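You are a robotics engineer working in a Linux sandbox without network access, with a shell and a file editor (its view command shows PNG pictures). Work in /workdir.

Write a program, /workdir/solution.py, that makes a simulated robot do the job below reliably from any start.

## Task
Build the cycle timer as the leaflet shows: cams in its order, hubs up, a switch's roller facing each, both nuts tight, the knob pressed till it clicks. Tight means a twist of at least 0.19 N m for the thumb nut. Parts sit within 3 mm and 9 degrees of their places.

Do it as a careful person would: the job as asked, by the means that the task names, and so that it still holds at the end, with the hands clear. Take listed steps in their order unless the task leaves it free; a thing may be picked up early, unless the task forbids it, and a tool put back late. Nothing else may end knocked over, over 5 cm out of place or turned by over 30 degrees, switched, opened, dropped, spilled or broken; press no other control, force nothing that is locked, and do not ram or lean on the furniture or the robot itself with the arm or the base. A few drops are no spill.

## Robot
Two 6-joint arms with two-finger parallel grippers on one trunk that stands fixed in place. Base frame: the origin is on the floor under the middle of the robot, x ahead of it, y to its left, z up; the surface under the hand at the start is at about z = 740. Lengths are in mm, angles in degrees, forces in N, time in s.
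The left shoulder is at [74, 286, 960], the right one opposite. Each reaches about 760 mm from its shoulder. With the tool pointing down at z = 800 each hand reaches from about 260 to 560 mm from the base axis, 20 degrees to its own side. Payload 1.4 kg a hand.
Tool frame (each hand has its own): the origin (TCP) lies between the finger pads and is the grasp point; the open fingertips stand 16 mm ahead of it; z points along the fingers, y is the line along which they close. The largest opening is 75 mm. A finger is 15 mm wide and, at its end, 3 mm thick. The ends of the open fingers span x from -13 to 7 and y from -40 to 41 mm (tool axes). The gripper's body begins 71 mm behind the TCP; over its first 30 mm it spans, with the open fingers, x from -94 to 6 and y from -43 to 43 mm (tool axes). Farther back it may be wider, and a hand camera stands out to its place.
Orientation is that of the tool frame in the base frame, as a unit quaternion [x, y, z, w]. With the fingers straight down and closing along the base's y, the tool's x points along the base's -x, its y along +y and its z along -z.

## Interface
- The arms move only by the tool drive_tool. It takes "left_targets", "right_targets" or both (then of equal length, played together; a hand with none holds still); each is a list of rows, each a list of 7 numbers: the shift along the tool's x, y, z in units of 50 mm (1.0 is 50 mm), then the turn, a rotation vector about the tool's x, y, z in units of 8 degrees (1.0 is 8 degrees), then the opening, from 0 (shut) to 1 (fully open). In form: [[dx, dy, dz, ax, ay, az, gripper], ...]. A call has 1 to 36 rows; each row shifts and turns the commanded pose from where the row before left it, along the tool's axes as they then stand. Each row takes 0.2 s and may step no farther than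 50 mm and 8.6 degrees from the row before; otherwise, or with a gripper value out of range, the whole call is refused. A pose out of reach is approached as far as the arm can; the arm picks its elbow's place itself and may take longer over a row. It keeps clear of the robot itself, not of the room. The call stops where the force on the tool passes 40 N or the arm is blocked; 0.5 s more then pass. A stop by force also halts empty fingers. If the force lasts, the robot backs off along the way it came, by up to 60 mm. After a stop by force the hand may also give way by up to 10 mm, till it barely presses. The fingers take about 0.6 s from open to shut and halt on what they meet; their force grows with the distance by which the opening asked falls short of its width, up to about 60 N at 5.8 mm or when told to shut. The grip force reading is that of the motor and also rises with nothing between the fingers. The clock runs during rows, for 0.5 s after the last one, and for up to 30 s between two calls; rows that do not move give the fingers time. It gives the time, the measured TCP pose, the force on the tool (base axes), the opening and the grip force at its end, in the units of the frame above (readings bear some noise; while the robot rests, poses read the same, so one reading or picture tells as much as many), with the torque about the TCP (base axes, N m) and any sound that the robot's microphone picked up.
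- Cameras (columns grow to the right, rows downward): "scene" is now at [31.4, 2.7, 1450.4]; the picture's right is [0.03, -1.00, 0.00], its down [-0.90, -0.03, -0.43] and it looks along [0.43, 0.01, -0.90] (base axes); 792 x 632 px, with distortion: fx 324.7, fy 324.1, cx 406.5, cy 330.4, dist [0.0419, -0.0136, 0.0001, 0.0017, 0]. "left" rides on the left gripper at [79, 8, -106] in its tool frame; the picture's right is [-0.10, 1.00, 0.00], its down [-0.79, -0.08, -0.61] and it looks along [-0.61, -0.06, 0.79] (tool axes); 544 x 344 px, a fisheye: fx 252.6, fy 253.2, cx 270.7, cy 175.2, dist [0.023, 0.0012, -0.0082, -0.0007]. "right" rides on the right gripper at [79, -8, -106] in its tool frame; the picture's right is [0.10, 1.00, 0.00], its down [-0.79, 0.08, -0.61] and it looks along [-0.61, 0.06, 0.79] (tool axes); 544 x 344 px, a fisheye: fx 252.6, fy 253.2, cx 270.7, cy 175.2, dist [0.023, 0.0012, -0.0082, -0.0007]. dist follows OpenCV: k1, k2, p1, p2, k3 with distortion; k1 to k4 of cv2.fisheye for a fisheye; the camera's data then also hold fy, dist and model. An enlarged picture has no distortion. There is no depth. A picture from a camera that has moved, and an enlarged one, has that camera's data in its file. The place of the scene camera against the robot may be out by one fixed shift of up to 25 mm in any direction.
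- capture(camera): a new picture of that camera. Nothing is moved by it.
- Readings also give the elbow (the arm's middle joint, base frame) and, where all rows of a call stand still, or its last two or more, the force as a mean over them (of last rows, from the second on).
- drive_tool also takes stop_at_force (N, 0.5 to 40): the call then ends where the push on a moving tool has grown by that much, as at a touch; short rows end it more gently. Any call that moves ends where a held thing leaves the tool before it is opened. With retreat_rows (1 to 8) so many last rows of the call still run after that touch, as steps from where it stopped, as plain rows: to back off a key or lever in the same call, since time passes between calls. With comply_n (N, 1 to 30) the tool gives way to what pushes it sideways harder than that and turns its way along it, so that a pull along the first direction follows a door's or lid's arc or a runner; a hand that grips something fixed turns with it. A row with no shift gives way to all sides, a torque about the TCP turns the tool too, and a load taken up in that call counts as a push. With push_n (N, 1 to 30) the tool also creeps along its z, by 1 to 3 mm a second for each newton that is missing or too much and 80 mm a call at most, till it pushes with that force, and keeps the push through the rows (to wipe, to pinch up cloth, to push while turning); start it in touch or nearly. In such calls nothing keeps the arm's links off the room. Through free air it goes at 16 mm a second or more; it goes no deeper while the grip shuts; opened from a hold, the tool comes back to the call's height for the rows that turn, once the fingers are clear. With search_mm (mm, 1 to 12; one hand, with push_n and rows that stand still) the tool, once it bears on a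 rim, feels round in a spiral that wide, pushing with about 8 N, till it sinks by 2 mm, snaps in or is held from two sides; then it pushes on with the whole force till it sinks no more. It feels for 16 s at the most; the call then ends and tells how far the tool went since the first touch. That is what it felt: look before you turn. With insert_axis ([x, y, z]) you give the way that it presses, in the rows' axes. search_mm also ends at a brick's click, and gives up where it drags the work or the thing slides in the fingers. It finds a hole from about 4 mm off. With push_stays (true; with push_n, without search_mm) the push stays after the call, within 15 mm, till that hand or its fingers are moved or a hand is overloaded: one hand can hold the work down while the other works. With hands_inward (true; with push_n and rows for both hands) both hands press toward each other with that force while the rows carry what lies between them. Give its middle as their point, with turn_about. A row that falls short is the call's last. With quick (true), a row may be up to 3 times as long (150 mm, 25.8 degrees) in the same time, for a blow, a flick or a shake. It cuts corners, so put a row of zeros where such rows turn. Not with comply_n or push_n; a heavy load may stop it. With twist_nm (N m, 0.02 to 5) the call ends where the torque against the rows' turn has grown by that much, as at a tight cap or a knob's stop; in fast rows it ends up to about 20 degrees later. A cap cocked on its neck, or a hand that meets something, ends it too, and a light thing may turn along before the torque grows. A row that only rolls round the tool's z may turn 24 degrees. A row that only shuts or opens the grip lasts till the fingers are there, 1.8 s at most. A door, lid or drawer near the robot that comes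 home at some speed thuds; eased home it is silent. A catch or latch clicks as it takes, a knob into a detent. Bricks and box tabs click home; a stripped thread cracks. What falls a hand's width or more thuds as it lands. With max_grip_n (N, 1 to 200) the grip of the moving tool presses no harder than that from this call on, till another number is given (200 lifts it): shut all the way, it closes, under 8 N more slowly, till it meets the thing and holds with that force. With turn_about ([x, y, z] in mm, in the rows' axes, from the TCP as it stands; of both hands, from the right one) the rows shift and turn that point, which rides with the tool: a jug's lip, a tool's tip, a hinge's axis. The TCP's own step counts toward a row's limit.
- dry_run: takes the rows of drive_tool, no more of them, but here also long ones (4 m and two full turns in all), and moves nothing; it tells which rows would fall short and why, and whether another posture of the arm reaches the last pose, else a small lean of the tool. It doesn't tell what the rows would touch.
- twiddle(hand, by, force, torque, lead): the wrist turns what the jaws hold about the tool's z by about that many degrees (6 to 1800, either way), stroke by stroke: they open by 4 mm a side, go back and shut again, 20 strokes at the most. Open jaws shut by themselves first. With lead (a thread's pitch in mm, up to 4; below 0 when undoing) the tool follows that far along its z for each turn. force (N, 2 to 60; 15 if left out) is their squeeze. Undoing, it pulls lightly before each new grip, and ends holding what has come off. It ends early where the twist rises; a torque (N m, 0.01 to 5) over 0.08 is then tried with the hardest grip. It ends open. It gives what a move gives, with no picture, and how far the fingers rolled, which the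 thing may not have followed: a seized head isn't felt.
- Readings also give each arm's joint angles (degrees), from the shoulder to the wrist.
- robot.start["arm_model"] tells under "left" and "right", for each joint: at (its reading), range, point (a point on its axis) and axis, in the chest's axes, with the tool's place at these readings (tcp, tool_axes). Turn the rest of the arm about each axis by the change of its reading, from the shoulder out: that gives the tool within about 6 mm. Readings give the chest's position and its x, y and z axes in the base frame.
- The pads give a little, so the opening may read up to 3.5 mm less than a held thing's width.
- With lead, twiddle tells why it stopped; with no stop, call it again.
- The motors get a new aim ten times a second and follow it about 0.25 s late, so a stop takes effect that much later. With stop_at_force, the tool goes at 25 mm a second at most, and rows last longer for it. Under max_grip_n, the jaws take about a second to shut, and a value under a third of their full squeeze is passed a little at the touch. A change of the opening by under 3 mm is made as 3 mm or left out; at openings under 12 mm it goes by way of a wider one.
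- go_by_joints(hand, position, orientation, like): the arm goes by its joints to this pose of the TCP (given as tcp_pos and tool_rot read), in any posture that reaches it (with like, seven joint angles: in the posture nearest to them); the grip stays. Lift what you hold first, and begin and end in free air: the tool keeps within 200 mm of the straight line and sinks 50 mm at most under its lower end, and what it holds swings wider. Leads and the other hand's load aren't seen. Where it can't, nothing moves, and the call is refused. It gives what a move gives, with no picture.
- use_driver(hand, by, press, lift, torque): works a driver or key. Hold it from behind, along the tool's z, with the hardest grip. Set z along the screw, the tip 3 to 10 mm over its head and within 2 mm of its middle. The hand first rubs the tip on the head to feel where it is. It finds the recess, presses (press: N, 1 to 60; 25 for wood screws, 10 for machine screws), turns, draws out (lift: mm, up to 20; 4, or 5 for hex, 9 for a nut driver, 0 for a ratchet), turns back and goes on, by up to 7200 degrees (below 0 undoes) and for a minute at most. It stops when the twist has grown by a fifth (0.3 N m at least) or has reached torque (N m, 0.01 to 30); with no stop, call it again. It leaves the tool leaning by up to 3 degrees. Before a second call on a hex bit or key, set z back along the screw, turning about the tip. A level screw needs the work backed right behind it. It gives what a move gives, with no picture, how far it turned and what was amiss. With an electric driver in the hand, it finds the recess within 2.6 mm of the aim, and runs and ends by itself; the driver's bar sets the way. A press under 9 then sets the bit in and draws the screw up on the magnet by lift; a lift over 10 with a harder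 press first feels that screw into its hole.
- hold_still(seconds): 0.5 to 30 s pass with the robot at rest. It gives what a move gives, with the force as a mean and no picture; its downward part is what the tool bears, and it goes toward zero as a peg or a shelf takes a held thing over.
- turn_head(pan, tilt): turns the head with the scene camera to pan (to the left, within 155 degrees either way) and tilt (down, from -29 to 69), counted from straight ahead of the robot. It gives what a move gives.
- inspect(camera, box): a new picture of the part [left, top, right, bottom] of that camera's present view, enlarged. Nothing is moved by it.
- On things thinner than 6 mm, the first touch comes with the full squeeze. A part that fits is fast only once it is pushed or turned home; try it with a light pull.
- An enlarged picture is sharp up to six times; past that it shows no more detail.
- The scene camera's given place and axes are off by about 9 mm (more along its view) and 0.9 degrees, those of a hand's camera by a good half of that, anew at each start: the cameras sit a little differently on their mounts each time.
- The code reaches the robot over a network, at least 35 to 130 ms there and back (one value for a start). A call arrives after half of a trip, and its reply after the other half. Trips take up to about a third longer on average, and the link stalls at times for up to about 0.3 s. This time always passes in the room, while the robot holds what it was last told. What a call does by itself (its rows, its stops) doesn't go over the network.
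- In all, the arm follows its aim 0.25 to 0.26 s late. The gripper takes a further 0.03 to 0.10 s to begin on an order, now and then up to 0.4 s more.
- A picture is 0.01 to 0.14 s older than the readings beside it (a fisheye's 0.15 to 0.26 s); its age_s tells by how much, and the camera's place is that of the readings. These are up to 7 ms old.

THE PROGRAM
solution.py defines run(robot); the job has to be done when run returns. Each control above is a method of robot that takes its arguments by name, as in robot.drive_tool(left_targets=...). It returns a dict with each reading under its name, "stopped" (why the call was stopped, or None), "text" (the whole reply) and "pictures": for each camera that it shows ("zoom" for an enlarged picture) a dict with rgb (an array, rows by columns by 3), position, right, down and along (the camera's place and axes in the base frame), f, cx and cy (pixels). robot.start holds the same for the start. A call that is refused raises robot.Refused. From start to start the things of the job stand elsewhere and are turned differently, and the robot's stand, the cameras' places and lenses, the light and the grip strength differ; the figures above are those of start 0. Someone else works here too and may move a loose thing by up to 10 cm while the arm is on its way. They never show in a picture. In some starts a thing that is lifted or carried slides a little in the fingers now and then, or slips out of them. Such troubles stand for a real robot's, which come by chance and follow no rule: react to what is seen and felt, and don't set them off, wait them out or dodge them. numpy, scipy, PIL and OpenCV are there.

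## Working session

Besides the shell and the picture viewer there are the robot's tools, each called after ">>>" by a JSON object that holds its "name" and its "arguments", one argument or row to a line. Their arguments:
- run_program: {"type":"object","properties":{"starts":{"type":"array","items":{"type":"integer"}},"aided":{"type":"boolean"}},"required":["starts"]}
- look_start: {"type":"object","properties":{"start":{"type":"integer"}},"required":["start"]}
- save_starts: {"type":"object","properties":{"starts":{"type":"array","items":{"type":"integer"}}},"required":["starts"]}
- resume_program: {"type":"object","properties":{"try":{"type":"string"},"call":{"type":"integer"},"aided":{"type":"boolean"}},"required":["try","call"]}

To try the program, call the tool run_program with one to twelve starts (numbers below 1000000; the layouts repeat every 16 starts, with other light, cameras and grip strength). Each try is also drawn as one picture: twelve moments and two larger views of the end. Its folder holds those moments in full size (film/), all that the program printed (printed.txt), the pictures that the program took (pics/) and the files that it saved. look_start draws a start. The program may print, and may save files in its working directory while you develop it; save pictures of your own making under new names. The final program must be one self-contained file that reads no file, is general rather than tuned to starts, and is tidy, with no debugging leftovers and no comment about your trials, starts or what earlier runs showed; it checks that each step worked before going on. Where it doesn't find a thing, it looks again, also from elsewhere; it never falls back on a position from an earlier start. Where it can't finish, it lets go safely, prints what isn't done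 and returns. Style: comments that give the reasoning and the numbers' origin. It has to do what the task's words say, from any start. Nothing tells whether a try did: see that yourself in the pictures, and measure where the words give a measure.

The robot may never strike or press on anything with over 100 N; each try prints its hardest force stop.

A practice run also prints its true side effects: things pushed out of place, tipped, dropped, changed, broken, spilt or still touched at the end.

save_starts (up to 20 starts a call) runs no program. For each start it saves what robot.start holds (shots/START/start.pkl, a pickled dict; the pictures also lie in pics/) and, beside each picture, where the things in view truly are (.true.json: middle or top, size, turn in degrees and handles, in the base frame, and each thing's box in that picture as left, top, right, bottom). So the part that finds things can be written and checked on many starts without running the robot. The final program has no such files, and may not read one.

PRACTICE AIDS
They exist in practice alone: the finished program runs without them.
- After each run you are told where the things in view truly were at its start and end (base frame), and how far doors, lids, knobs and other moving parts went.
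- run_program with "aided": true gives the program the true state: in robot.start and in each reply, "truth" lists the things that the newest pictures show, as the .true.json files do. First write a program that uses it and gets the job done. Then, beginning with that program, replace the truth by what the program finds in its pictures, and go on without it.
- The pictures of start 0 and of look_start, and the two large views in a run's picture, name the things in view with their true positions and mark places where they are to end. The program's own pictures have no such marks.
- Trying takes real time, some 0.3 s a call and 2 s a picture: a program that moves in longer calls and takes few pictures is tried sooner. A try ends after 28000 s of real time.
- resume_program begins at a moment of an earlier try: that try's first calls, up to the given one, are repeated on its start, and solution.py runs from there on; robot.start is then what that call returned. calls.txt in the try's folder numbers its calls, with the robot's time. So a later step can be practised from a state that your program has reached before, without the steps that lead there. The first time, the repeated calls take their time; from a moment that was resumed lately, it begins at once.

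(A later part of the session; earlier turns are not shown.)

```bash
cd /workdir && ls runs/003_start1 runs/003_start1/*/; cut -c1-600 runs/003_start1/printed.txt | head -70; cat runs/003_start1/calls.txt
```

```text
runs/003_start1:
calls.txt
film
film.png
pics
printed.txt
solution.py

runs/003_start1/film/:
00_0s.png
01_0s.png
02_0s.png
03_4s.png
04_4s.png
05_4s.png
06_4s.png
07_4s.png
08_4s.png
09_5s.png
10_5s.png
11_5s.png

runs/003_start1/pics/:
000_left.json
000_left.png
000_right.json
000_right.png
000_scene.json
000_scene.png
003_scene.json
003_scene.png
004_zoom.json
004_zoom.png
005_zoom.json
005_zoom.png
006_zoom.json
006_zoom.png
007_zoom.json
007_zoom.png
008_zoom.json
008_zoom.png
009_zoom.json
009_zoom.png
010_zoom.json
010_zoom.png
011_zoom.json
011_zoom.png
012_zoom.json
012_zoom.png
013_zoom.json
013_zoom.png
014_zoom.json
014_zoom.png
015_zoom.json
015_zoom.png
/workdir/runs/003_start1 3.13.15 (main, Aug  5 2026, 12:25:43) [GCC 15.3.0] ['Refused', '_answer', '_n', 'start']
dict_keys(['stopped', 'text', 'time', 'left_tcp_pos', 'left_tool_rot', 'left_force', 'left_ft_torque', 'left_width', 'left_grasp_force', 'left_joint angles', 'left_elbow', 'right_tcp_pos', 'right_tool_rot', 'right_force', 'right_ft_torque', 'right_width', 'right_grasp_force', 'right_joint angles', 'right_elbow', 'chest position', 'chest axes', 'head pan, tilt', 'truth', 'pictures', 'arm_model'])
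[{'name': 'timer frame', 'centre': [456.0, 196.0, 799.0], 'size': [164.0, 84.0, 118.0], 'yaw': -179.0, 'tilt': 0, 'foot_top_z': [740.0, 858.0]}, {'name': 'ratchet wheel', 'centre': [299.0, 306.0, 744.0], 'size': [50.0, 50.0, 8.0], 'yaw': -43.0, 'tilt': 0, 'foot_top_z': [740.0, 748.0]}, {'name': 'switch spacer', 'centre': [302.0, 186.0, 744.0], 'size': [18.0, 36.0, 8.0], 'yaw': -39.0, 'tilt': 0, 'foot_top_z': [740.0, 748.0]}, {'name': 'blue cam', 'centre': [530.0, 443.0, 745.0], 'size': [44.0, 37.0, 11.0], 'yaw': -15.0, 'tilt': 0, 'foot_top_z': [740.0, 751.0]}, {'name': 'micro switch', 'centre'
2.3964016437530518 time: 1.8
left_tcp_pos: [200.1, 562.1, 999.8]
left_tool_rot: [-0.501, 0.865, 0.01, 0.005]
left_force: [0.8, -0.2, -0.1]
left_ft_torque: [0.07, -0.04, 0.03]
left_width: 75.0
left_grasp_force: 0.2
left_joint angles: [-61.3, 14.4, 0.0, 83.6, 80.9, 90.7, -1.2]
left_elbow: [101.1, 375.0, 1216.1]
right_tcp_pos: [251.5, -104.0, 1021.6]
right_tool_rot: [-0.002, 1.0, 0.002, -0.002]
right_force: [0.5, -0.1, 0.7]
right_ft_torque: [-0.03, 0.01, 0.04]
right_width: 75.0
right_grasp_force: 0.1
right_joint angles: [39.6, 8.1, 0.0, 86.4, 85.4, 89.7, 39.4]
right_elbow: [104.0, -263.1, 1221.0]
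chest position: [-0.1, -0.1, 959.9]
chest axes: [[1.0, 0.0002, 0.0], [-0.0002, 1.0, 0.0], [0.0, 0.0, 1.0]]
head pan, tilt: [9.7, 60.9]
2.5350613594055176 time: 3.8
left_tcp_pos: [200.0, 561.6, 999.7]
left_tool_rot: [-0.5, 0.866, 0.009, 0.004]
left_force: [0.1, -2.8, -0.9]
left_ft_torque: [0.08, -0.01, 0.02]
left_width: 75.0
left_grasp_force: 0.0
left_joint angles: [-61.3, 14.4, 0.0, 83.6, 81.0, 90.7, -1.2]
left_elbow: [101.1, 375.0, 1216.1]
right_tcp_pos: [199.4, -559.4, 1000.3]
right_tool_rot: [0.502, 0.865, -0.007, 0.0]
right_force: [-0.3, 2.4, -1.9]
right_ft_torque: [-0.05, 0.0, -0.08]
right_width: 75.0
right_grasp_force: 0.1
right_joint angles: [-61.2, 14.5, 0.0, 83.6, 81.6, 90.7, -0.9]
right_elbow: [101.0, -375.0, 1215.9]
chest position: [0.0, -0.1, 959.9]
chest axes: [[1.0, -0.0002, 0.0], [0.0002, 1.0, 0.0], [0.0, 0.0, 1.0]]
head pan, tilt: [9.7, 60.9]
1.4638574123382568 taken dict_keys(['stopped', 'text', 'taken', 'truth', 'pictures'])
[{'name': 'timer frame', 'centre': [456.0, 196.0, 799.0], 'size': [164.0, 84.0, 118.0], 'yaw': -179.0, 'tilt': 0, 'foot_top_z': [740.0, 858.0]}, {'name': 'ratchet wheel', 'centre': [299.0, 306.0, 744.0], 'size': [50.0, 50.0, 8.0], 'yaw': -43.0, 'tilt': 0, 'foot_top_z': [740.0, 748.0]}, {'name': 'switch spacer', 'centre': [302.0, 186.0, 744.0], 'size': [18.0, 36.0, 8.0], 'yaw': -39.0, 'tilt': 0, 'foot_top_z': [740.0, 748.0]}, {'name': 'blue cam', 'centre': [530.0, 443.0, 745.0], 'size': [44.0, 37.0, 11.0], 'yaw': -15.0, 'tilt': 0, 'foot_top_z': [740.0, 751.0]}, {'name': 'micro switch', 'centre'
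timer frame 1.0744493007659912 5.96 times; it has an f, cx and cy of its own {'position': array([  36.8,   14.2, 1455.5]), 'right': array([ 0.1688, -0.9857,  0.    ]), 'down': array([-0.8609, -0.1474, -0.487 ]), 'along': array([ 0.48  ,  0.0822, -0.8734]), 'f': 2497.5, 'cx': 744.0, 'cy': 533.0, 'age_s': 0.056, 'rgb': (632, 792, 3)}
switch spacer 1.1027557849884033 5.97 times; it has an f, cx and cy of its own {'position': array([  36.8,   14.2, 1455.5]), 'right': array([ 0.1688, -0.9856,  0.    ]), 'down': array([-0.8609, -0.1475, -0.487 ]), 'along': array([ 0.48  ,  0.0822, -0.8734]), 'f': 2501.4, 'cx': 809.7, 'cy': 14.2, 'age_s': 0.043, 'rgb': (632, 792, 3)}
red cam 1.3093876838684082 5.96 times; it has an f, cx and cy of its own {'position': array([  36.8,   14.2, 1455.5]), 'right': array([ 0.1688, -0.9856,  0.    ]), 'down': array([-0.8609, -0.1475, -0.487 ]), 'along': array([ 0.48  ,  0.0822, -0.8734]), 'f': 2497.5, 'cx': 1111.3, 'cy': 306.5, 'age_s': 0.029, 'rgb': (632, 792, 3)}
white cam 1.0766019821166992 6.03 times; it has an f, cx and cy of its own {'position': array([  36.8,   14.2, 1455.5]), 'right': array([ 0.1689, -0.9856,  0.    ]), 'down': array([-0.8609, -0.1475, -0.487 ]), 'along': array([ 0.48  ,  0.0822, -0.8734]), 'f': 2525.0, 'cx': 1023.5, 'cy': 694.8, 'age_s': 0.039, 'rgb': (632, 792, 3)}
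top plate 1.0052454471588135 5.97 times; it has an f, cx and cy of its own {'position': array([  36.8,   14.2, 1455.5]), 'right': array([ 0.1689, -0.9856,  0.    ]), 'down': array([-0.8609, -0.1475, -0.487 ]), 'along': array([ 0.48  ,  0.0822, -0.8734]), 'f': 2501.4, 'cx': -64.2, 'cy': 670.1, 'age_s': 0.026, 'rgb': (632, 792, 3)}
cycle dial 1.0988893508911133 5.98 times; it has an f, cx and cy of its own {'position': array([  36.8,   14.2, 1455.5]), 'right': array([ 0.1689, -0.9856,  0.    ]), 'down': array([-0.8609, -0.1475, -0.487 ]), 'along': array([ 0.48  ,  0.0822, -0.8734]), 'f': 2503.3, 'cx': 1619.4, 'cy': 324.4, 'age_s': 0.036, 'rgb': (632, 792, 3)}
thumb nut 0.9676356315612793 6.01 times; it has an f, cx and cy of its own {'position': array([  36.8,   14.2, 1455.5]), 'right': array([ 0.1689, -0.9856,  0.    ]), 'down': array([-0.8609, -0.1475, -0.487 ]), 'along': array([ 0.48  ,  0.0822, -0.8734]), 'f': 2516.3, 'cx': 303.4, 'cy': 753.2, 'age_s': 0.056, 'rgb': (632, 792, 3)}
1 1.8 s go_by_joints
2 3.8 s go_by_joints
3 3.9 s capture
4 4.0 s inspect
5 4.1 s inspect
6 4.2 s inspect
7 4.3 s inspect
8 4.4 s inspect
9 4.5 s inspect
10 4.7 s inspect
11 4.8 s inspect
12 4.9 s inspect
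13 5.0 s inspect
14 5.1 s inspect
15 5.2 s inspect
```

View /workdir/runs/003_start1/film.png

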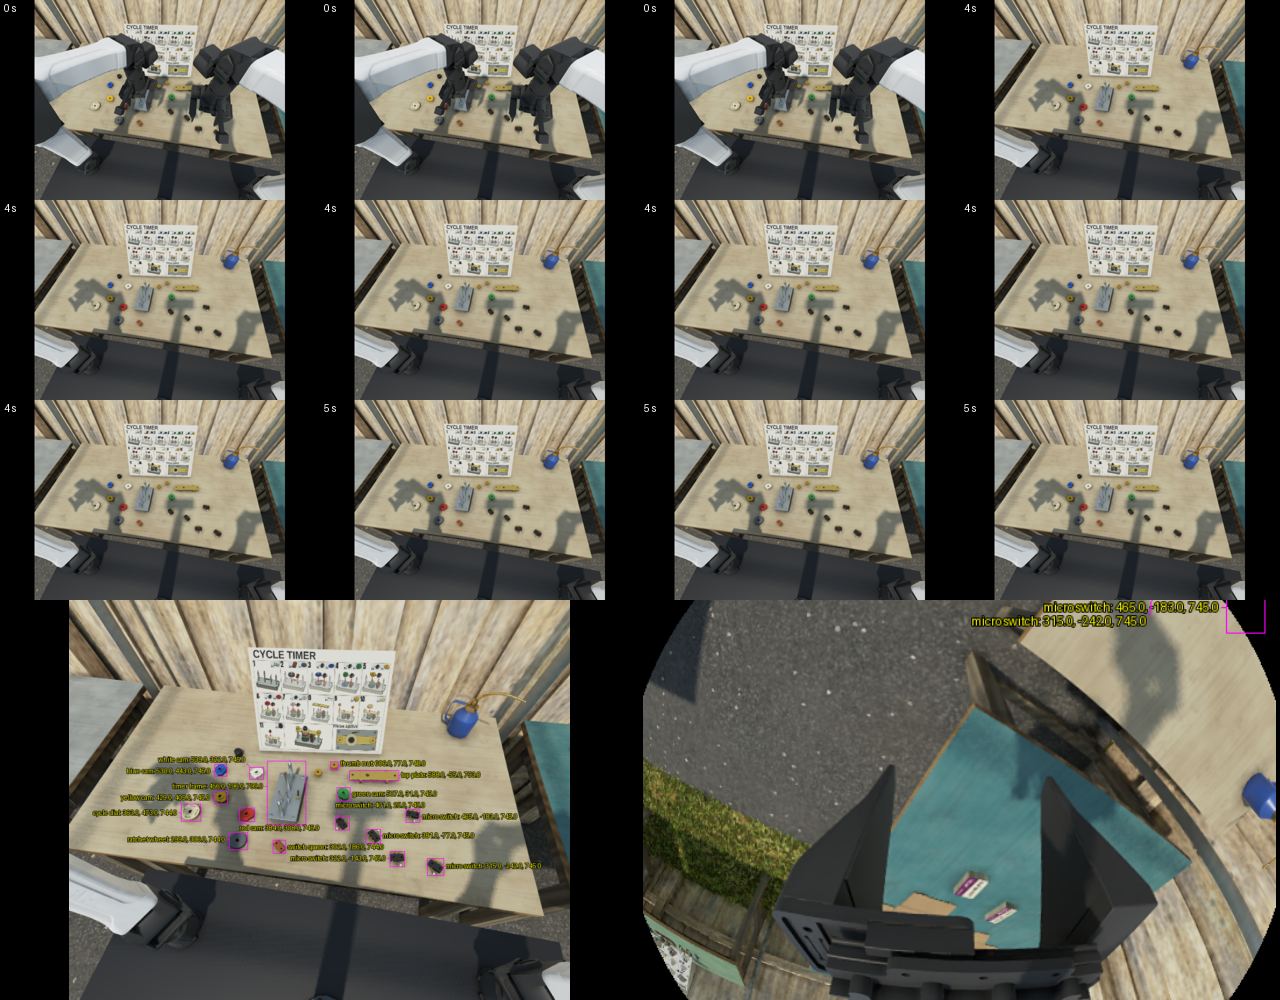

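```bash
cd /workdir && python3 -c "
import cv2,numpy as np
p='runs/003_start1/pics/%03d_zoom.png'
ims=[cv2.imread(p%i) for i in range(4,16)]
print([i.shape for i in ims])
f=lambda i:cv2.resize(i,(792,632))
cv2.imwrite('pics/a.png',np.vstack([np.hstack([f(i) for i in ims[8:10]]),np.hstack([f(i) for i in ims[10:12]])]))
cv2.imwrite('pics/b.png',np.vstack([np.hstack([f(i) for i in ims[0:2]]),np.hstack([f(ims[3]),f(ims[6])])]))
"
```

```text
[(632, 792, 3), (632, 792, 3), (632, 792, 3), (632, 792, 3), (632, 792, 3), (632, 792, 3), (632, 792, 3), (632, 792, 3), (632, 792, 3), (632, 792, 3), (632, 792, 3), (632, 792, 3)]
```

View /workdir/pics/a.png

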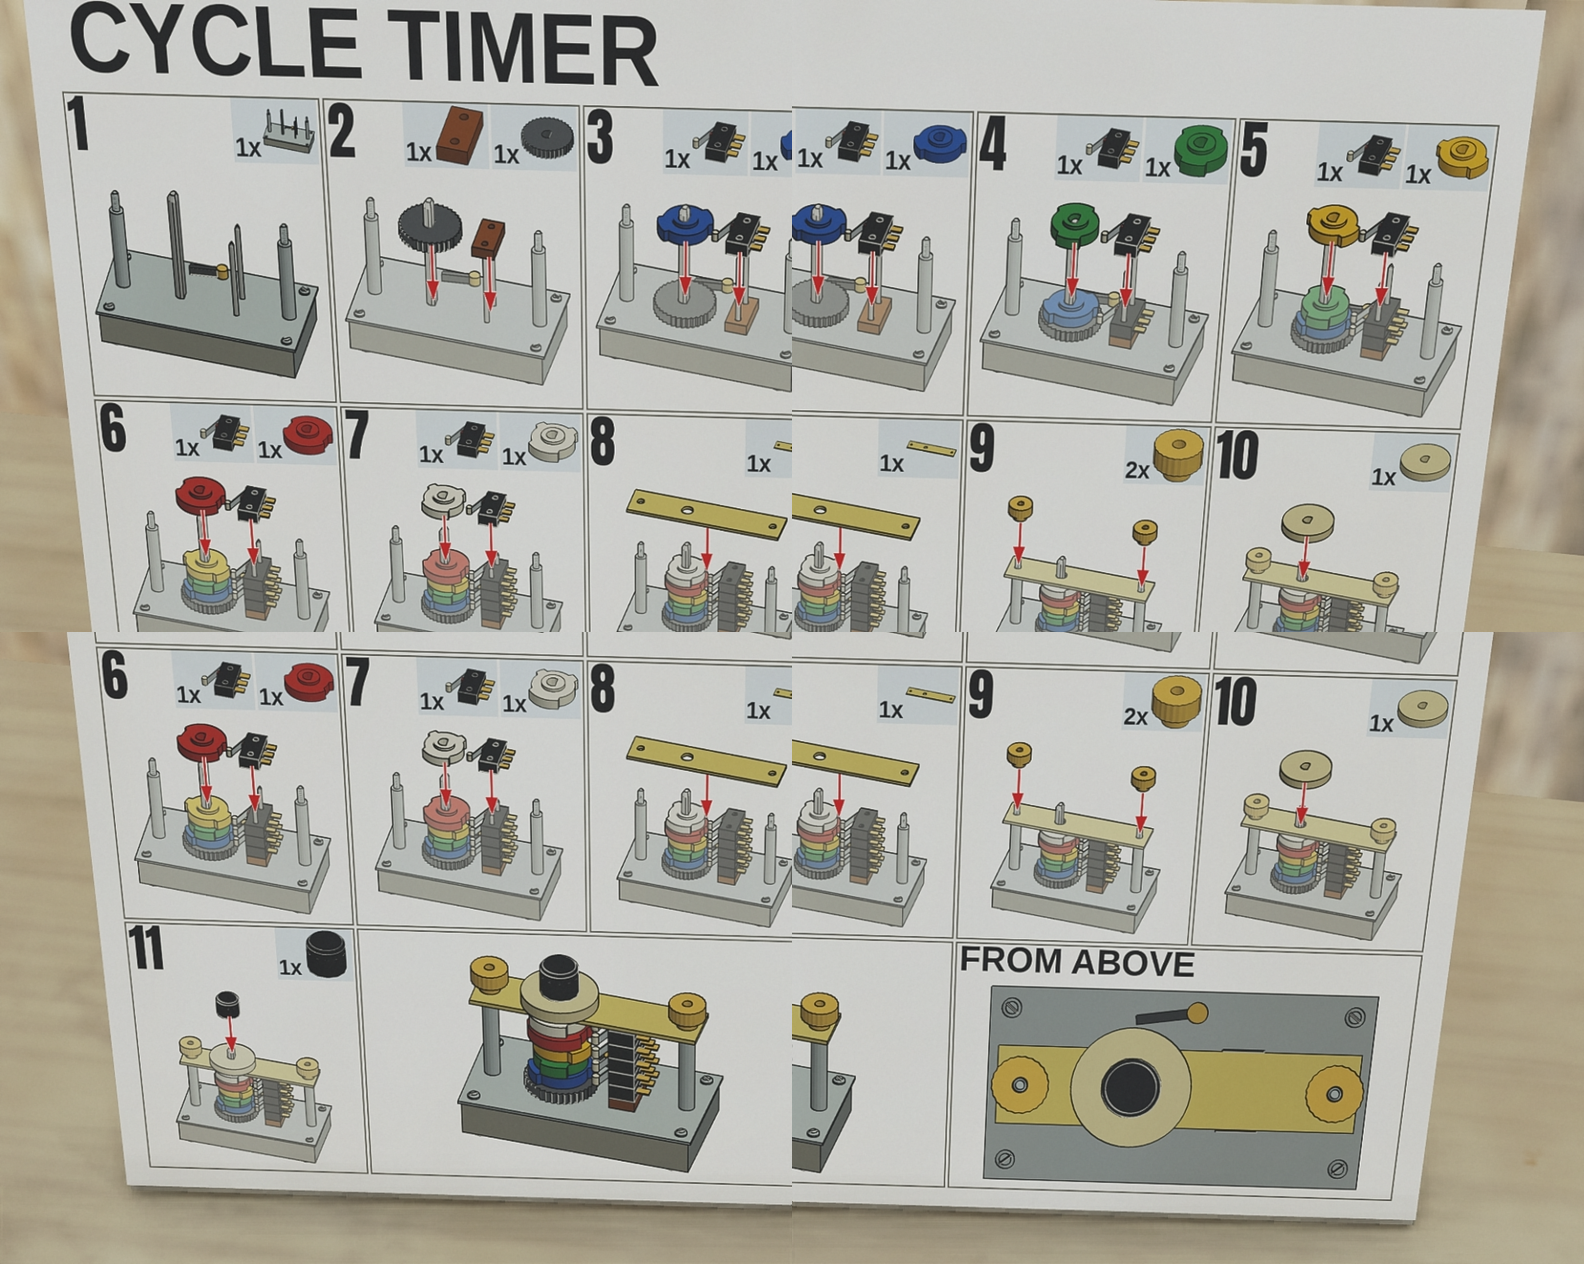

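View /workdir/pics/b.png

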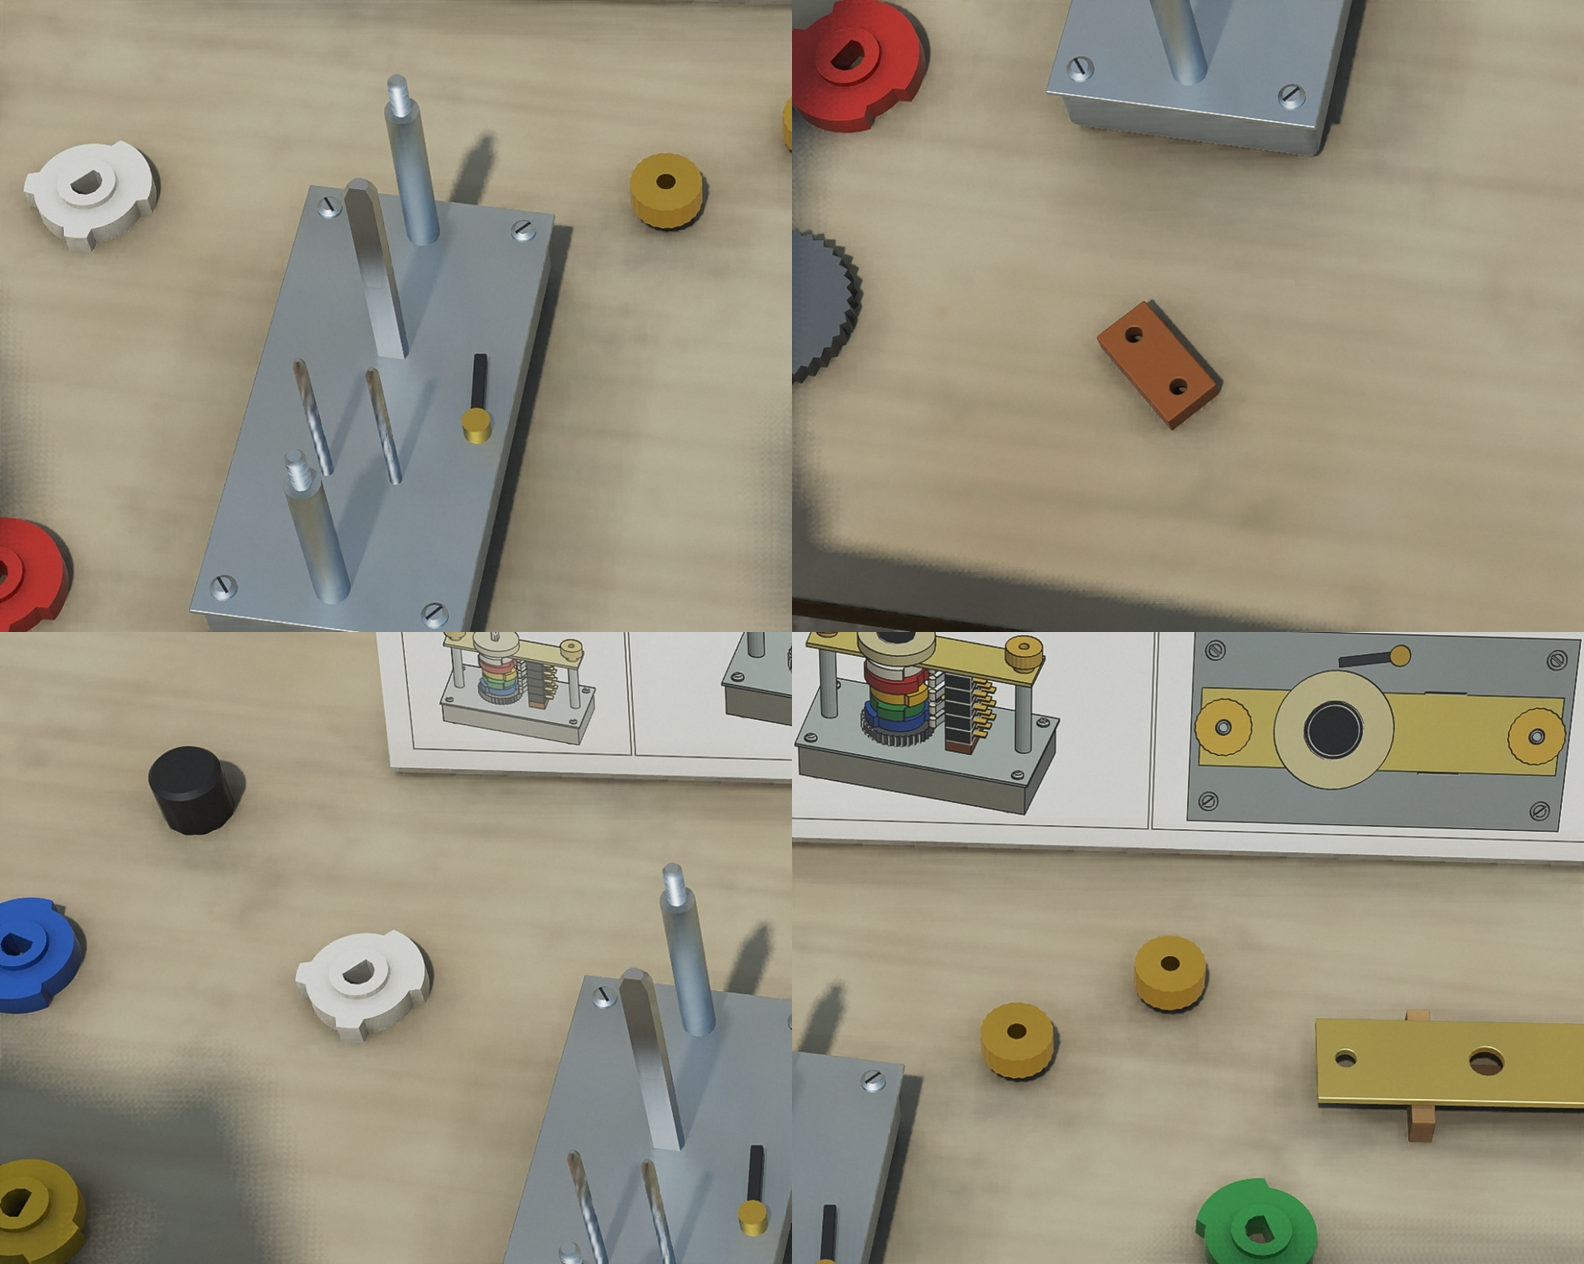

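```bash
cd /workdir
mkdir -p dev && cat > dev/base.py <<'EOF'
import numpy as np, pickle, time, os, sys
from scipy.spatial.transform import Rotation as Rot
np.set_printoptions(precision=2, suppress=True, linewidth=160)
DOWN = Rot.from_quat([0,1,0,0])
def down(yaw, pitch=0): return Rot.from_euler('z', yaw, degrees=True)*DOWN*Rot.from_euler('y',pitch,degrees=True)
def project(cam, P):
    d = np.asarray(P, float) - cam['position']
    x, y, z = d @ cam['right'], d @ cam['down'], d @ cam['along']
    a, b = x / z, y / z
    r2 = a*a+b*b
    m = cam.get('model')
    if m == 'radial':
        k = cam['dist']; s = 1 + k[0]*r2 + k[1]*r2*r2
    elif m == 'fisheye':
        k = cam['dist']; r=np.sqrt(r2); t=np.arctan(r); s=t*(1+k[0]*t**2+k[1]*t**4+k[2]*t**6+k[3]*t**8)/np.maximum(r,1e-9)
    else: s=1
    return np.array([cam['cx'] + cam['f']*a*s, cam['cy'] + cam.get('fy',cam['f'])*b*s])
class Bot:
    def __init__(s, robot):
        s.r = robot; s.last = robot.start; s.log=[]; s.n=0
    def call(s, name, **k):
        t=time.time(); r = getattr(s.r, name)(**k); s.n+=1
        if 'left_tcp_pos' in r: s.last = r
        s.log.append((name,k,{a:b for a,b in r.items() if a!='pictures'},{c:{a:b for a,b in p.items() if a!='rgb'} for c,p in r.get('pictures',{}).items()},{a:b for a,b in s.last.items() if a not in('pictures','truth')}))
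        s.dt=time.time()-t
        return r
    def pose(s, h):
        return np.array(s.last[h+'_tcp_pos']), Rot.from_quat(s.last[h+'_tool_rot'])
    def save(s): pickle.dump(s.log, open('log.pkl','wb'))
EOF
cat > dev/e1.py <<'EOF'
def run(robot):
    b = Bot(robot)
    T = {t['name']:t for t in robot.start['truth']}
    b.call('go_by_joints', hand='right', position=[200, -560, 1000], orientation=list(down(-60).as_quat()))
    F = np.array(T['timer frame']['centre'])
    h='left'
    def show(tag):
        p,R=b.pose(h); print(tag, p, (R*DOWN.inv()).as_euler('xyz',degrees=True), b.last[h+'_force'], b.last['time'], 'dt %.1f'%b.dt, list(b.last.get('pictures',{})), b.last['stopped'])
    for yaw in (0,-60,60):
        b.call('go_by_joints', hand=h, position=[F[0],F[1],900], orientation=list(down(yaw).as_quat())); show('goto %d'%yaw)
        b.call('capture', camera=h); print(b.dt)
        b.call('inspect', camera=h, box=[160,20,380,160]); print(b.dt)
    # tracking
    for row,n in (([0,0,0,0,0,0,1],2),([0,0,0,0,0,0,1],2),([0.01,0,0,0,0,0,1],1),([0.01,0,0,0,0,0,1],1),([0.01,0,0,0,0,0,1],1),([0.02,0,0,0,0,0,1],1),([0.04,0,0,0,0,0,1],1),([0.1,0,0,0,0,0,1],1),([-0.02,0,0,0,0,0,1],1),([-0.02,0,0,0,0,0,1],1),([-0.02,0,0,0,0,0,1],1),([-0.1,0,0,0,0,0,1],1),
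        ([0,0.02,0,0,0,0,1],1),([0,0.02,0,0,0,0,1],1),([0,0.1,0,0,0,0,1],1),([0,-0.02,0,0,0,0,1],1),([0,-0.02,0,0,0,0,1],1),([0,-0.1,0,0,0,0,1],1),([0,0,-0.02,0,0,0,1],1),([0,0,-0.02,0,0,0,1],1),([0,0,-0.5,0,0,0,1],1),([0,0,0.02,0,0,0,1],1),([0,0,0.02,0,0,0,1],1),([0,0,0.5,0,0,0,1],1),([0,0,0,0,0,0.1,1],1),([0,0,0,0,0,0.1,1],1),([0,0,0,0,0,-0.1,1],1),([0,0,0,0.1,0,0,1],1),([0,0,0,0,0.1,0,1],1)):
        p0,R0=b.pose(h)
        b.call('drive_tool', left_targets=[row]*n)
        p,R=b.pose(h)
        print(np.array(row[:3])*50*n, np.array(row[3:6])*8*n, '->', R0.inv().apply(p-p0), (R0.inv()*R).as_rotvec(degrees=True), b.last[h+'_force'], 'dt %.1f'%b.dt, b.last['time'], list(b.last.get('pictures',{})))
    print(b.last['text'])
    for name in ('red cam','white cam','ratchet wheel','cycle dial','switch spacer','micro switch','thumb nut'):
        c=np.array(T[name]['centre'])
        if name=='micro switch': c=np.array([401,25,745.])
        yaw=np.degrees(np.arctan2(c[1]-300,c[0]-60))
        p,R=b.pose(h)
        b.call('go_by_joints', hand=h, position=[c[0],c[1],930], orientation=list(down(yaw).as_quat()))
        b.call('drive_tool', left_targets=[[0,0,0.55,0,0,0,1]]*5+[[0,0,0,0,0,0,1]]); show(name)
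        r=b.call('capture', camera=h)
        u,v=project(r['pictures'][h],c)
        b.call('inspect', camera=h, box=[int(u-80),int(v-50),int(u+80),int(v+50)])
        b.call('drive_tool', left_targets=[[0,0,-0.9,0,0,0,1]]*3)
    b.save()
EOF
cat dev/base.py dev/e1.py > solution.py
```

```text
(no output)
```

>>> {"name": "run_program", "arguments": {
  "starts": [1],
  "aided": true
}}

```text
start 1: the program crashed; ended at 35 s after 45 calls; force stops 0; side effects: none; picture: runs/004_start1/film.png
truly, at the start (base frame, mm): timer frame middle [456.0, 196.0, 799.0], turned -179.0 degrees; ratchet wheel middle [299.0, 306.0, 744.0], turned -43.0 degrees; switch spacer middle [302.0, 186.0, 744.0], turned -39.0 degrees; blue cam middle [530.0, 443.0, 745.0], turned -15.0 degrees; micro switch middle [465.0, -183.0, 745.0], turned -3.0 degrees; green cam middle [507.0, 31.0, 745.0], turned -60.0 degrees; micro switch middle [315.0, -242.0, 745.0], turned -28.0 degrees; yellow cam middle [429.0, 405.0, 745.0], turned -96.0 degrees; micro switch middle [322.0, -143.0, 745.0], turned 10.0 degrees; red cam middle [384.0, 308.0, 745.0], turned 65.0 degrees; micro switch middle [381.0, -77.0, 745.0], turned 134.0 degrees; white cam middle [539.0, 322.0, 745.0], turned 51.0 degrees; micro switch middle [401.0, 25.0, 745.0], turned -44.0 degrees; top plate middle [588.0, -55.0, 753.0], turned -82.0 degrees; cycle dial middle [363.0, 473.0, 744.0], turned -91.0 degrees; thumb nut middle [606.0, 77.0, 748.0], turned -70.0 degrees
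truly, at the end (base frame, mm): timer frame middle [456.0, 196.0, 799.0], turned -179.0 degrees; ratchet wheel middle [299.0, 306.0, 744.0], turned -43.0 degrees; switch spacer middle [302.0, 186.0, 744.0], turned -39.0 degrees; blue cam middle [530.0, 443.0, 745.0], turned -15.0 degrees; micro switch middle [465.0, -183.0, 745.0], turned -3.0 degrees; green cam middle [507.0, 31.0, 745.0], turned -60.0 degrees; micro switch middle [315.0, -242.0, 745.0], turned -28.0 degrees; yellow cam middle [429.0, 405.0, 745.0], turned -96.0 degrees; micro switch middle [322.0, -143.0, 745.0], turned 10.0 degrees; red cam middle [384.0, 308.0, 745.0], turned 65.0 degrees; micro switch middle [381.0, -77.0, 745.0], turned 134.0 degrees; white cam middle [539.0, 322.0, 745.0], turned 51.0 degrees; micro switch middle [401.0, 25.0, 745.0], turned -44.0 degrees; top plate middle [588.0, -55.0, 753.0], turned -82.0 degrees; cycle dial middle [363.0, 473.0, 744.0], turned -91.0 degrees; thumb nut middle [606.0, 77.0, 748.0], turned -70.0 degrees
, -0.6] dt 1.5 23.8 []
[0. 0. 1.] [0 0 0] -> [ 0.28 -0.51 -0.  ] [0. 0. 0.] [-1.0, 0.6, -0.8] dt 1.0 24.6 []
[0. 0. 1.] [0 0 0] -> [ 0.4  -0.12  0.1 ] [0. 0. 0.] [-1.1, 0.5, -0.9] dt 1.2 25.4 []
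[ 0.  0. 25.] [0 0 0] -> [-0.25  0.7  20.8 ] [ 0.37 -0.18 -0.  ] [2.5, -0.9, 1.6] dt 1.1 26.2 []
[0 0 0] [0.  0.  0.8] -> [0.61 0.45 0.39] [-0.06  0.1   0.26] [0.6, -0.8, 0.5] dt 1.0 27.0 []
[0 0 0] [0.  0.  0.8] -> [ 0.47 -0.97  0.4 ] [ 0.16 -0.04  0.67] [0.2, 0.6, 1.0] dt 0.9 27.8 []
[0 0 0] [ 0.   0.  -0.8] -> [-0.55  0.45  0.  ] [-0.   -0.   -0.26] [1.0, -0.5, -0.1] dt 1.0 28.6 []
[0 0 0] [0.8 0.  0. ] -> [-0.24  0.53  4.6 ] [ 0.1   0.06 -0.  ] [2.8, -0.7, 1.3] dt 1.4 29.4 []
[0 0 0] [0.  0.8 0. ] -> [ 1.18 -0.36 -0.21] [0.13 0.47 0.1 ] [1.8, -0.2, 0.4] dt 1.0 30.2 []
time: 30.2
left_tcp_pos: [454.9, 194.5, 899.1]
left_tool_rot: [-0.492, 0.87, -0.004, 0.001]
left_force: [1.8, -0.2, 0.4]
left_ft_torque: [0.03, 0.04, 0.02]
left_width: 75.0
left_grasp_force: 0.1
left_joint angles: [9.1, 35.1, 0.0, 77.1, 67.4, 89.7, 68.2]
left_elbow: [230.0, 272.9, 1176.0]
right_tcp_pos: [199.1, -559.5, 1000.2]
right_tool_rot: [0.503, 0.864, -0.008, 0.0]
right_force: [-0.6, 2.6, -1.3]
right_ft_torque: [0.0, 0.02, -0.05]
right_width: 75.0
right_grasp_force: 0.0
right_joint angles: [-61.3, 14.3, 0.0, 83.7, 81.4, 90.8, -0.9]
right_elbow: [101.1, -374.8, 1215.9]
left joints allow a turn about the tool's z of: [190.0, -50.0]
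chest position: [0.0, -0.1, 959.9]
chest axes: [[1.0, 0.0, 0.0], [0.0, 1.0, 0.0], [0.0, 0.0, 1.0]]
head pan, tilt: [9.7, 60.9]
red cam [386.6 306.7 797.6] [-0.01 -0.57  1.26] [0.8, -0.6, 0.7] 33.3 dt 2.3 [] None
Traceback (most recent call last):
  File "solution.py", line 55, in run
    b.call('go_by_joints', hand=h, position=[c[0],c[1],930], orientation=list(down(yaw).as_quat()))
    ~~~~~~^^^^^^^^^^^^^^^^^^^^^^^^^^^^^^^^^^^^^^^^^^^^^^^^^^^^^^^^^^^^^^^^^^^^^^^^^^^^^^^^^^^^^^^^^
  File "solution.py", line 22, in call
    t=time.time(); r = getattr(s.r, name)(**k); s.n+=1
                       ~~~~~~~~~~~~~~~~~~^^^^^
Refused: it found no way there; nothing moved
```

```bash
cd /workdir && head -42 runs/004_start1/printed.txt; ls runs/004_start1/pics; python3 -c "
import cv2,numpy as np,glob
fs=sorted(glob.glob('runs/004_start1/pics/0*_left.png'))[1:4]
zs=sorted(glob.glob('runs/004_start1/pics/0*_zoom.png'))[:3]
print([cv2.imread(f).shape for f in fs+zs])
cv2.imwrite('pics/a.png',np.vstack([np.hstack([cv2.imread(f) for f in fs]),np.hstack([cv2.resize(cv2.imread(f),(544,344)) for f in zs])]))
"; cat runs/004_start1/pics/004_zoom.json
```

```text
goto 0 [453.  197.1 901.3] [ 0.57 -0.    0.23] [-5.3, 0.2, -1.2] 3.1 dt 1.5 [] None
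0.9655807018280029
0.6873958110809326
goto -60 [455.7 198.6 894.9] [ -0.3    0.75 -59.49] [5.0, -1.4, 0.7] 4.5 dt 1.3 [] None
0.9172778129577637
0.7629528045654297
goto 60 [454.7 195.  895. ] [ 0.92  0.   59.33] [-0.1, 0.5, -0.8] 6.1 dt 1.9 [] None
1.2751660346984863
0.8675055503845215
[0 0 0] [0 0 0] -> [-0.05 -0.08 -0.1 ] [ 0.06 -0.1   0.16] [0.5, -0.1, -0.8] dt 1.7 7.3 []
[0 0 0] [0 0 0] -> [0. 0. 0.] [0. 0. 0.] [0.9, -0.2, 0.6] dt 1.2 8.3 []
[0.5 0.  0. ] [0 0 0] -> [-0.05 -0.08 -0.1 ] [0. 0. 0.] [2.8, -0.6, -0.1] dt 0.9 9.2 []
[0.5 0.  0. ] [0 0 0] -> [0.14 0.03 0.1 ] [-0.    0.   -0.16] [1.2, -0.1, -0.4] dt 1.1 10.1 []
[0.5 0.  0. ] [0 0 0] -> [-0.05 -0.09 -0.  ] [0. 0. 0.] [1.8, -0.9, 0.3] dt 0.9 10.9 []
[1. 0. 0.] [0 0 0] -> [ 0.34 -0.2  -0.1 ] [0. 0. 0.] [2.7, -0.1, 0.7] dt 1.0 11.7 []
[2. 0. 0.] [0 0 0] -> [1.17 0.   0.2 ] [-0.06  0.1  -0.16] [3.1, -0.6, -0.6] dt 1.3 12.5 []
[5. 0. 0.] [0 0 0] -> [ 3.06  1.46 -0.58] [ 0.    0.   -0.26] [5.6, -0.2, 0.0] dt 0.9 13.3 []
[-1.  0.  0.] [0 0 0] -> [0.05 0.08 0.2 ] [-0.16  0.04 -0.1 ] [3.0, -0.4, -0.3] dt 1.3 14.1 []
[-1.  0.  0.] [0 0 0] -> [-0.09  0.05  0.  ] [0. 0. 0.] [2.7, 0.4, -0.2] dt 0.9 14.9 []
[-1.  0.  0.] [0 0 0] -> [-0.31  0.06  0.1 ] [0. 0. 0.] [2.1, -0.7, -0.9] dt 0.9 15.7 []
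[-5.  0.  0.] [0 0 0] -> [-1.97  0.8  -0.09] [0. 0. 0.] [-1.0, 0.1, -1.2] dt 1.0 16.5 []
[0. 1. 0.] [0 0 0] -> [-0.05 -0.08 -0.1 ] [0. 0. 0.] [-0.6, 0.0, -0.5] dt 1.0 17.4 []
[0. 1. 0.] [0 0 0] -> [-0.4   0.12 -0.1 ] [0. 0. 0.] [2.2, -0.8, -0.3] dt 1.3 18.1 []
[0. 5. 0.] [0 0 0] -> [-0.25  4.52  1.19] [-0.16  0.04  0.  ] [3.7, -0.9, 0.5] dt 1.0 18.9 []
[ 0. -1.  0.] [0 0 0] -> [0.1  0.17 0.1 ] [-0.  -0.   0.1] [1.9, 0.0, -1.0] dt 1.0 19.8 []
[ 0. -1.  0.] [0 0 0] -> [ 0.09 -0.05 -0.  ] [0. 0. 0.] [-3.1, -0.2, -1.5] dt 1.0 20.6 []
[ 0. -5.  0.] [0 0 0] -> [-1.96 -8.17 -8.08] [ 1.52 -0.58 -0.01] [-1.7, 0.8, -0.3] dt 0.9 21.4 []
[ 0.  0. -1.] [0 0 0] -> [-1.24  0.26 -0.39] [0. 0. 0.] [-2.3, -0.2, -2.3] dt 1.0 22.2 []
[ 0.  0. -1.] [0 0 0] -> [ 0.5   0.86 -0.01] [-0.21  0.14 -0.1 ] [-1.1, 0.5, -0.5] dt 0.9 23.0 []
[  0.   0. -25.] [0 0 0] -> [ -0.6   -0.22 -22.5 ] [-0.31  0.08  0.1 ] [-3.2, 1.7, -0.6] dt 1.5 23.8 []
[0. 0. 1.] [0 0 0] -> [ 0.28 -0.51 -0.  ] [0. 0. 0.] [-1.0, 0.6, -0.8] dt 1.0 24.6 []
[0. 0. 1.] [0 0 0] -> [ 0.4  -0.12  0.1 ] [0. 0. 0.] [-1.1, 0.5, -0.9] dt 1.2 25.4 []
[ 0.  0. 25.] [0 0 0] -> [-0.25  0.7  20.8 ] [ 0.37 -0.18 -0.  ] [2.5, -0.9, 1.6] dt 1.1 26.2 []
[0 0 0] [0.  0.  0.8] -> [0.61 0.45 0.39] [-0.06  0.1   0.26] [0.6, -0.8, 0.5] dt 1.0 27.0 []
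[0 0 0] [0.  0.  0.8] -> [ 0.47 -0.97  0.4 ] [ 0.16 -0.04  0.67] [0.2, 0.6, 1.0] dt 0.9 27.8 []
[0 0 0] [ 0.   0.  -0.8] -> [-0.55  0.45  0.  ] [-0.   -0.   -0.26] [1.0, -0.5, -0.1] dt 1.0 28.6 []
[0 0 0] [0.8 0.  0. ] -> [-0.24  0.53  4.6 ] [ 0.1   0.06 -0.  ] [2.8, -0.7, 1.3] dt 1.4 29.4 []
[0 0 0] [0.  0.8 0. ] -> [ 1.18 -0.36 -0.21] [0.13 0.47 0.1 ] [1.8, -0.2, 0.4] dt 1.0 30.2 []
time: 30.2
left_tcp_pos: [454.9, 194.5, 899.1]
left_tool_rot: [-0.492, 0.87, -0.004, 0.001]
left_force: [1.8, -0.2, 0.4]
000_left.json
000_left.png
000_right.json
000_right.png
000_scene.json
000_scene.png
003_left.json
003_left.png
004_zoom.json
004_zoom.png
006_left.json
006_left.png
007_zoom.json
007_zoom.png
010_left.json
010_left.png
011_zoom.json
011_zoom.png
047_left.json
047_left.png
048_zoom.json
048_zoom.png
[(344, 544, 3), (344, 544, 3), (344, 544, 3), (544, 544, 3), (544, 544, 3), (544, 544, 3)]
{"position": [374.9, 204.0, 1008.0], "right": [0.0943, 0.9956, 0.0077], "down": [0.7825, -0.0789, 0.6176], "along": [0.6155, -0.0522, -0.7865], "f": 511.0, "cx": 273.7, "cy": 478.8, "age_s": 0.196}
```

View /workdir/pics/a.png

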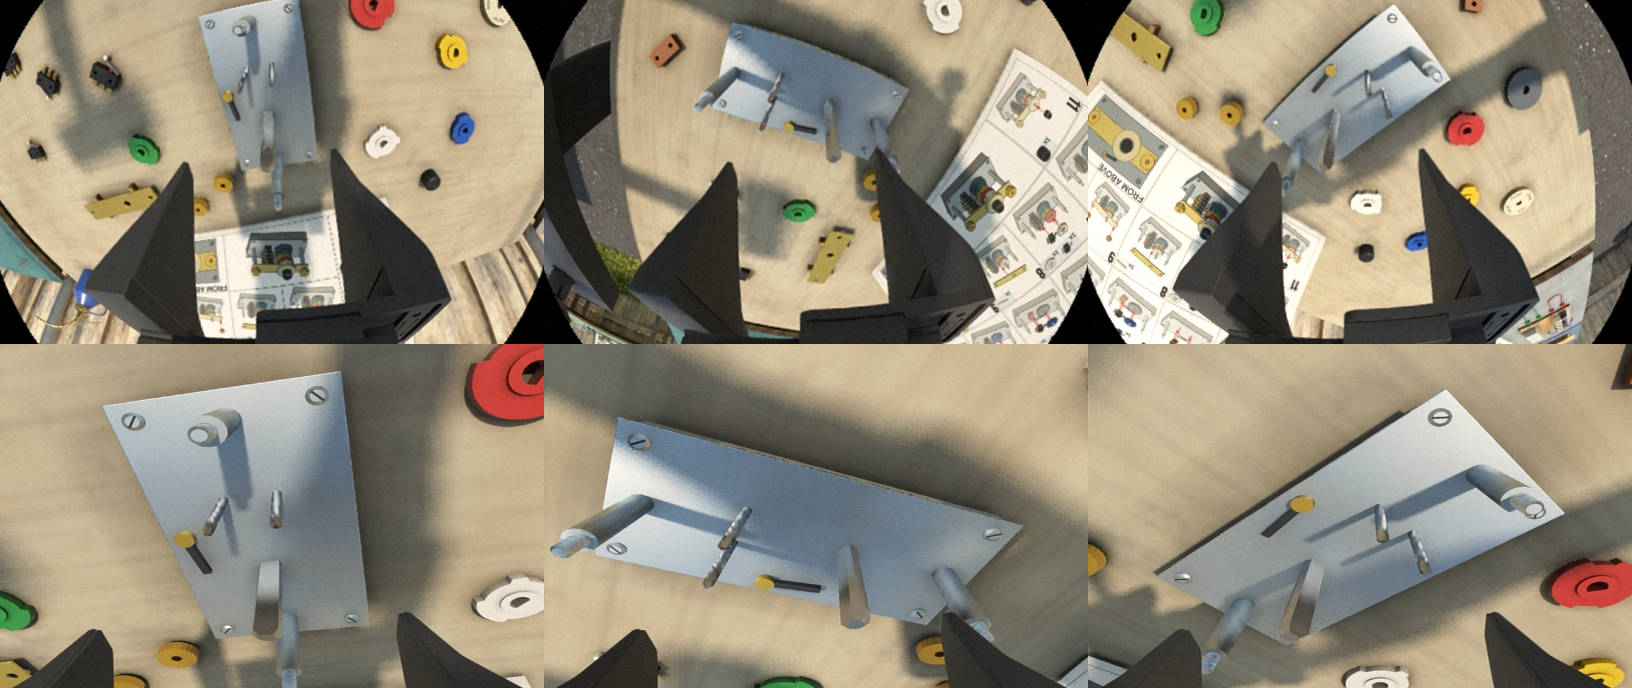

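```bash
cd /workdir && python3 -c "
import json,glob,collections,pickle,numpy as np
S=collections.defaultdict(collections.Counter)
for s in range(16):
    for c in ['scene','left','right']:
        for t in json.load(open(f'shots/{s}/pics/000_{c}.true.json'))['things']:
            S[t['name']][(tuple(t['size']),t['tilt'],tuple(t['foot_top_z']), tuple(k for k in t if k not in ('box','name','centre','size','yaw','tilt','foot_top_z')))]+=1
for k,v in S.items(): print(k,dict(v))
for s in range(16):
    d=pickle.load(open(f'shots/{s}/start.pkl','rb'))
    p=d['pictures']
    print(s,d['left_tcp_pos'],d['right_tcp_pos'],d['head pan, tilt'],d['chest position'],p['scene']['f'],p['scene']['cx'],p['scene']['cy'],p['left']['f'],p['left']['cx'],p['left']['cy'],p['right']['f'],p['scene']['rgb'].shape,p['left']['rgb'].shape)
"

```

```text
timer frame {((164.0, 84.0, 118.0), 0, (740.0, 858.0), ()): 48}
ratchet wheel {((50.0, 50.0, 8.0), 0, (740.0, 748.0), ()): 48}
switch spacer {((18.0, 36.0, 8.0), 0, (740.0, 748.0), ()): 48}
blue cam {((44.0, 37.0, 11.0), 0, (740.0, 751.0), ()): 48}
micro switch {((42.0, 36.0, 11.0), 0, (740.0, 751.0), ()): 240}
green cam {((37.0, 44.0, 11.0), 0, (740.0, 751.0), ()): 48}
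yellow cam {((44.0, 37.0, 11.0), 0, (740.0, 751.0), ()): 48}
red cam {((44.0, 44.0, 11.0), 0, (740.0, 751.0), ()): 48}
white cam {((37.0, 40.0, 11.0), 0, (740.0, 751.0), ()): 48}
top plate {((156.0, 34.0, 3.0), 0, (752.0, 755.0), ()): 48}
cycle dial {((52.0, 52.0, 8.0), 0, (740.0, 748.0), ()): 48}
thumb nut {((25.0, 25.0, 17.0), 0, (740.0, 757.0), ()): 48}
0 [271.8, 37.4, 971.4] [315.8, -235.5, 969.9] [2.0, 64.6] [0.2, -0.2, 960.1] 324.7 406.5 330.4 252.6 270.7 175.2 252.6 (632, 792, 3) (344, 544, 3)
1 [296.9, 156.2, 969.7] [251.4, -103.9, 1021.6] [9.7, 60.9] [0.0, -0.1, 959.9] 418.8 406.5 330.4 252.6 270.7 175.2 252.6 (632, 792, 3) (344, 544, 3)
2 [280.4, 180.6, 1026.5] [309.2, -122.0, 970.2] [-6.5, 60.9] [0.0, 0.1, 960.1] 325.1 406.5 330.4 252.6 270.7 175.2 252.6 (632, 792, 3) (344, 544, 3)
3 [249.6, 475.8, 1023.5] [264.6, -68.4, 968.5] [19.7, 61.7] [-0.0, 0.1, 960.0] 310.0 406.5 330.4 252.6 270.7 175.2 252.6 (632, 792, 3) (344, 544, 3)
4 [253.8, 476.1, 1005.1] [307.2, -128.2, 970.1] [7.3, 63.6] [0.1, 0.0, 960.0] 334.5 406.5 330.4 252.6 270.7 175.2 252.6 (632, 792, 3) (344, 544, 3)
5 [286.2, 171.5, 1022.6] [309.4, -126.0, 969.0] [12.2, 62.7] [-0.1, 0.2, 959.9] 381.9 406.5 330.4 252.6 270.7 175.2 252.6 (632, 792, 3) (344, 544, 3)
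6 [306.8, 130.4, 1010.3] [259.6, -80.3, 999.3] [18.0, 64.3] [0.1, 0.0, 960.0] 366.7 406.5 330.4 252.6 270.7 175.2 252.6 (632, 792, 3) (344, 544, 3)
7 [300.5, 142.2, 969.5] [310.5, -120.6, 969.0] [10.6, 63.1] [0.2, 0.1, 960.2] 320.4 406.5 330.4 252.6 270.7 175.2 252.6 (632, 792, 3) (344, 544, 3)
8 [251.0, 477.4, 967.2] [264.2, -69.0, 968.9] [10.9, 65.0] [-0.0, 0.0, 960.1] 317.4 406.5 330.4 252.6 270.7 175.2 252.6 (632, 792, 3) (344, 544, 3)
9 [333.7, 205.7, 968.4] [269.7, -49.1, 968.8] [16.7, 62.5] [-0.0, -0.0, 960.0] 400.0 406.5 330.4 252.6 270.7 175.2 252.6 (632, 792, 3) (344, 544, 3)
10 [339.9, 204.3, 970.6] [263.9, -68.8, 970.1] [11.9, 61.3] [-0.1, -0.0, 960.0] 312.0 406.5 330.4 252.6 270.7 175.2 252.6 (632, 792, 3) (344, 544, 3)
11 [274.8, 285.8, 968.8] [271.4, -7.1, 968.8] [32.2, 57.4] [0.0, -0.1, 959.9] 409.7 406.5 330.4 252.6 270.7 175.2 252.6 (632, 792, 3) (344, 544, 3)
12 [303.3, 135.7, 1002.9] [340.5, -198.3, 969.8] [13.8, 59.8] [-0.1, -0.0, 960.0] 325.4 406.5 330.4 252.6 270.7 175.2 252.6 (632, 792, 3) (344, 544, 3)
13 [288.5, 171.1, 999.9] [267.0, -73.2, 1009.9] [14.9, 64.9] [-0.2, 0.1, 960.0] 340.7 406.5 330.4 252.6 270.7 175.2 252.6 (632, 792, 3) (344, 544, 3)
14 [346.2, 190.9, 969.9] [301.6, -142.5, 970.2] [6.1, 63.4] [-0.0, -0.1, 960.0] 421.3 406.5 330.4 252.6 270.7 175.2 252.6 (632, 792, 3) (344, 544, 3)
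15 [269.8, 450.7, 966.6] [251.1, -103.6, 1019.7] [23.2, 54.5] [0.0, -0.2, 960.1] 357.4 406.5 330.4 252.6 270.7 175.2 252.6 (632, 792, 3) (344, 544, 3)
```

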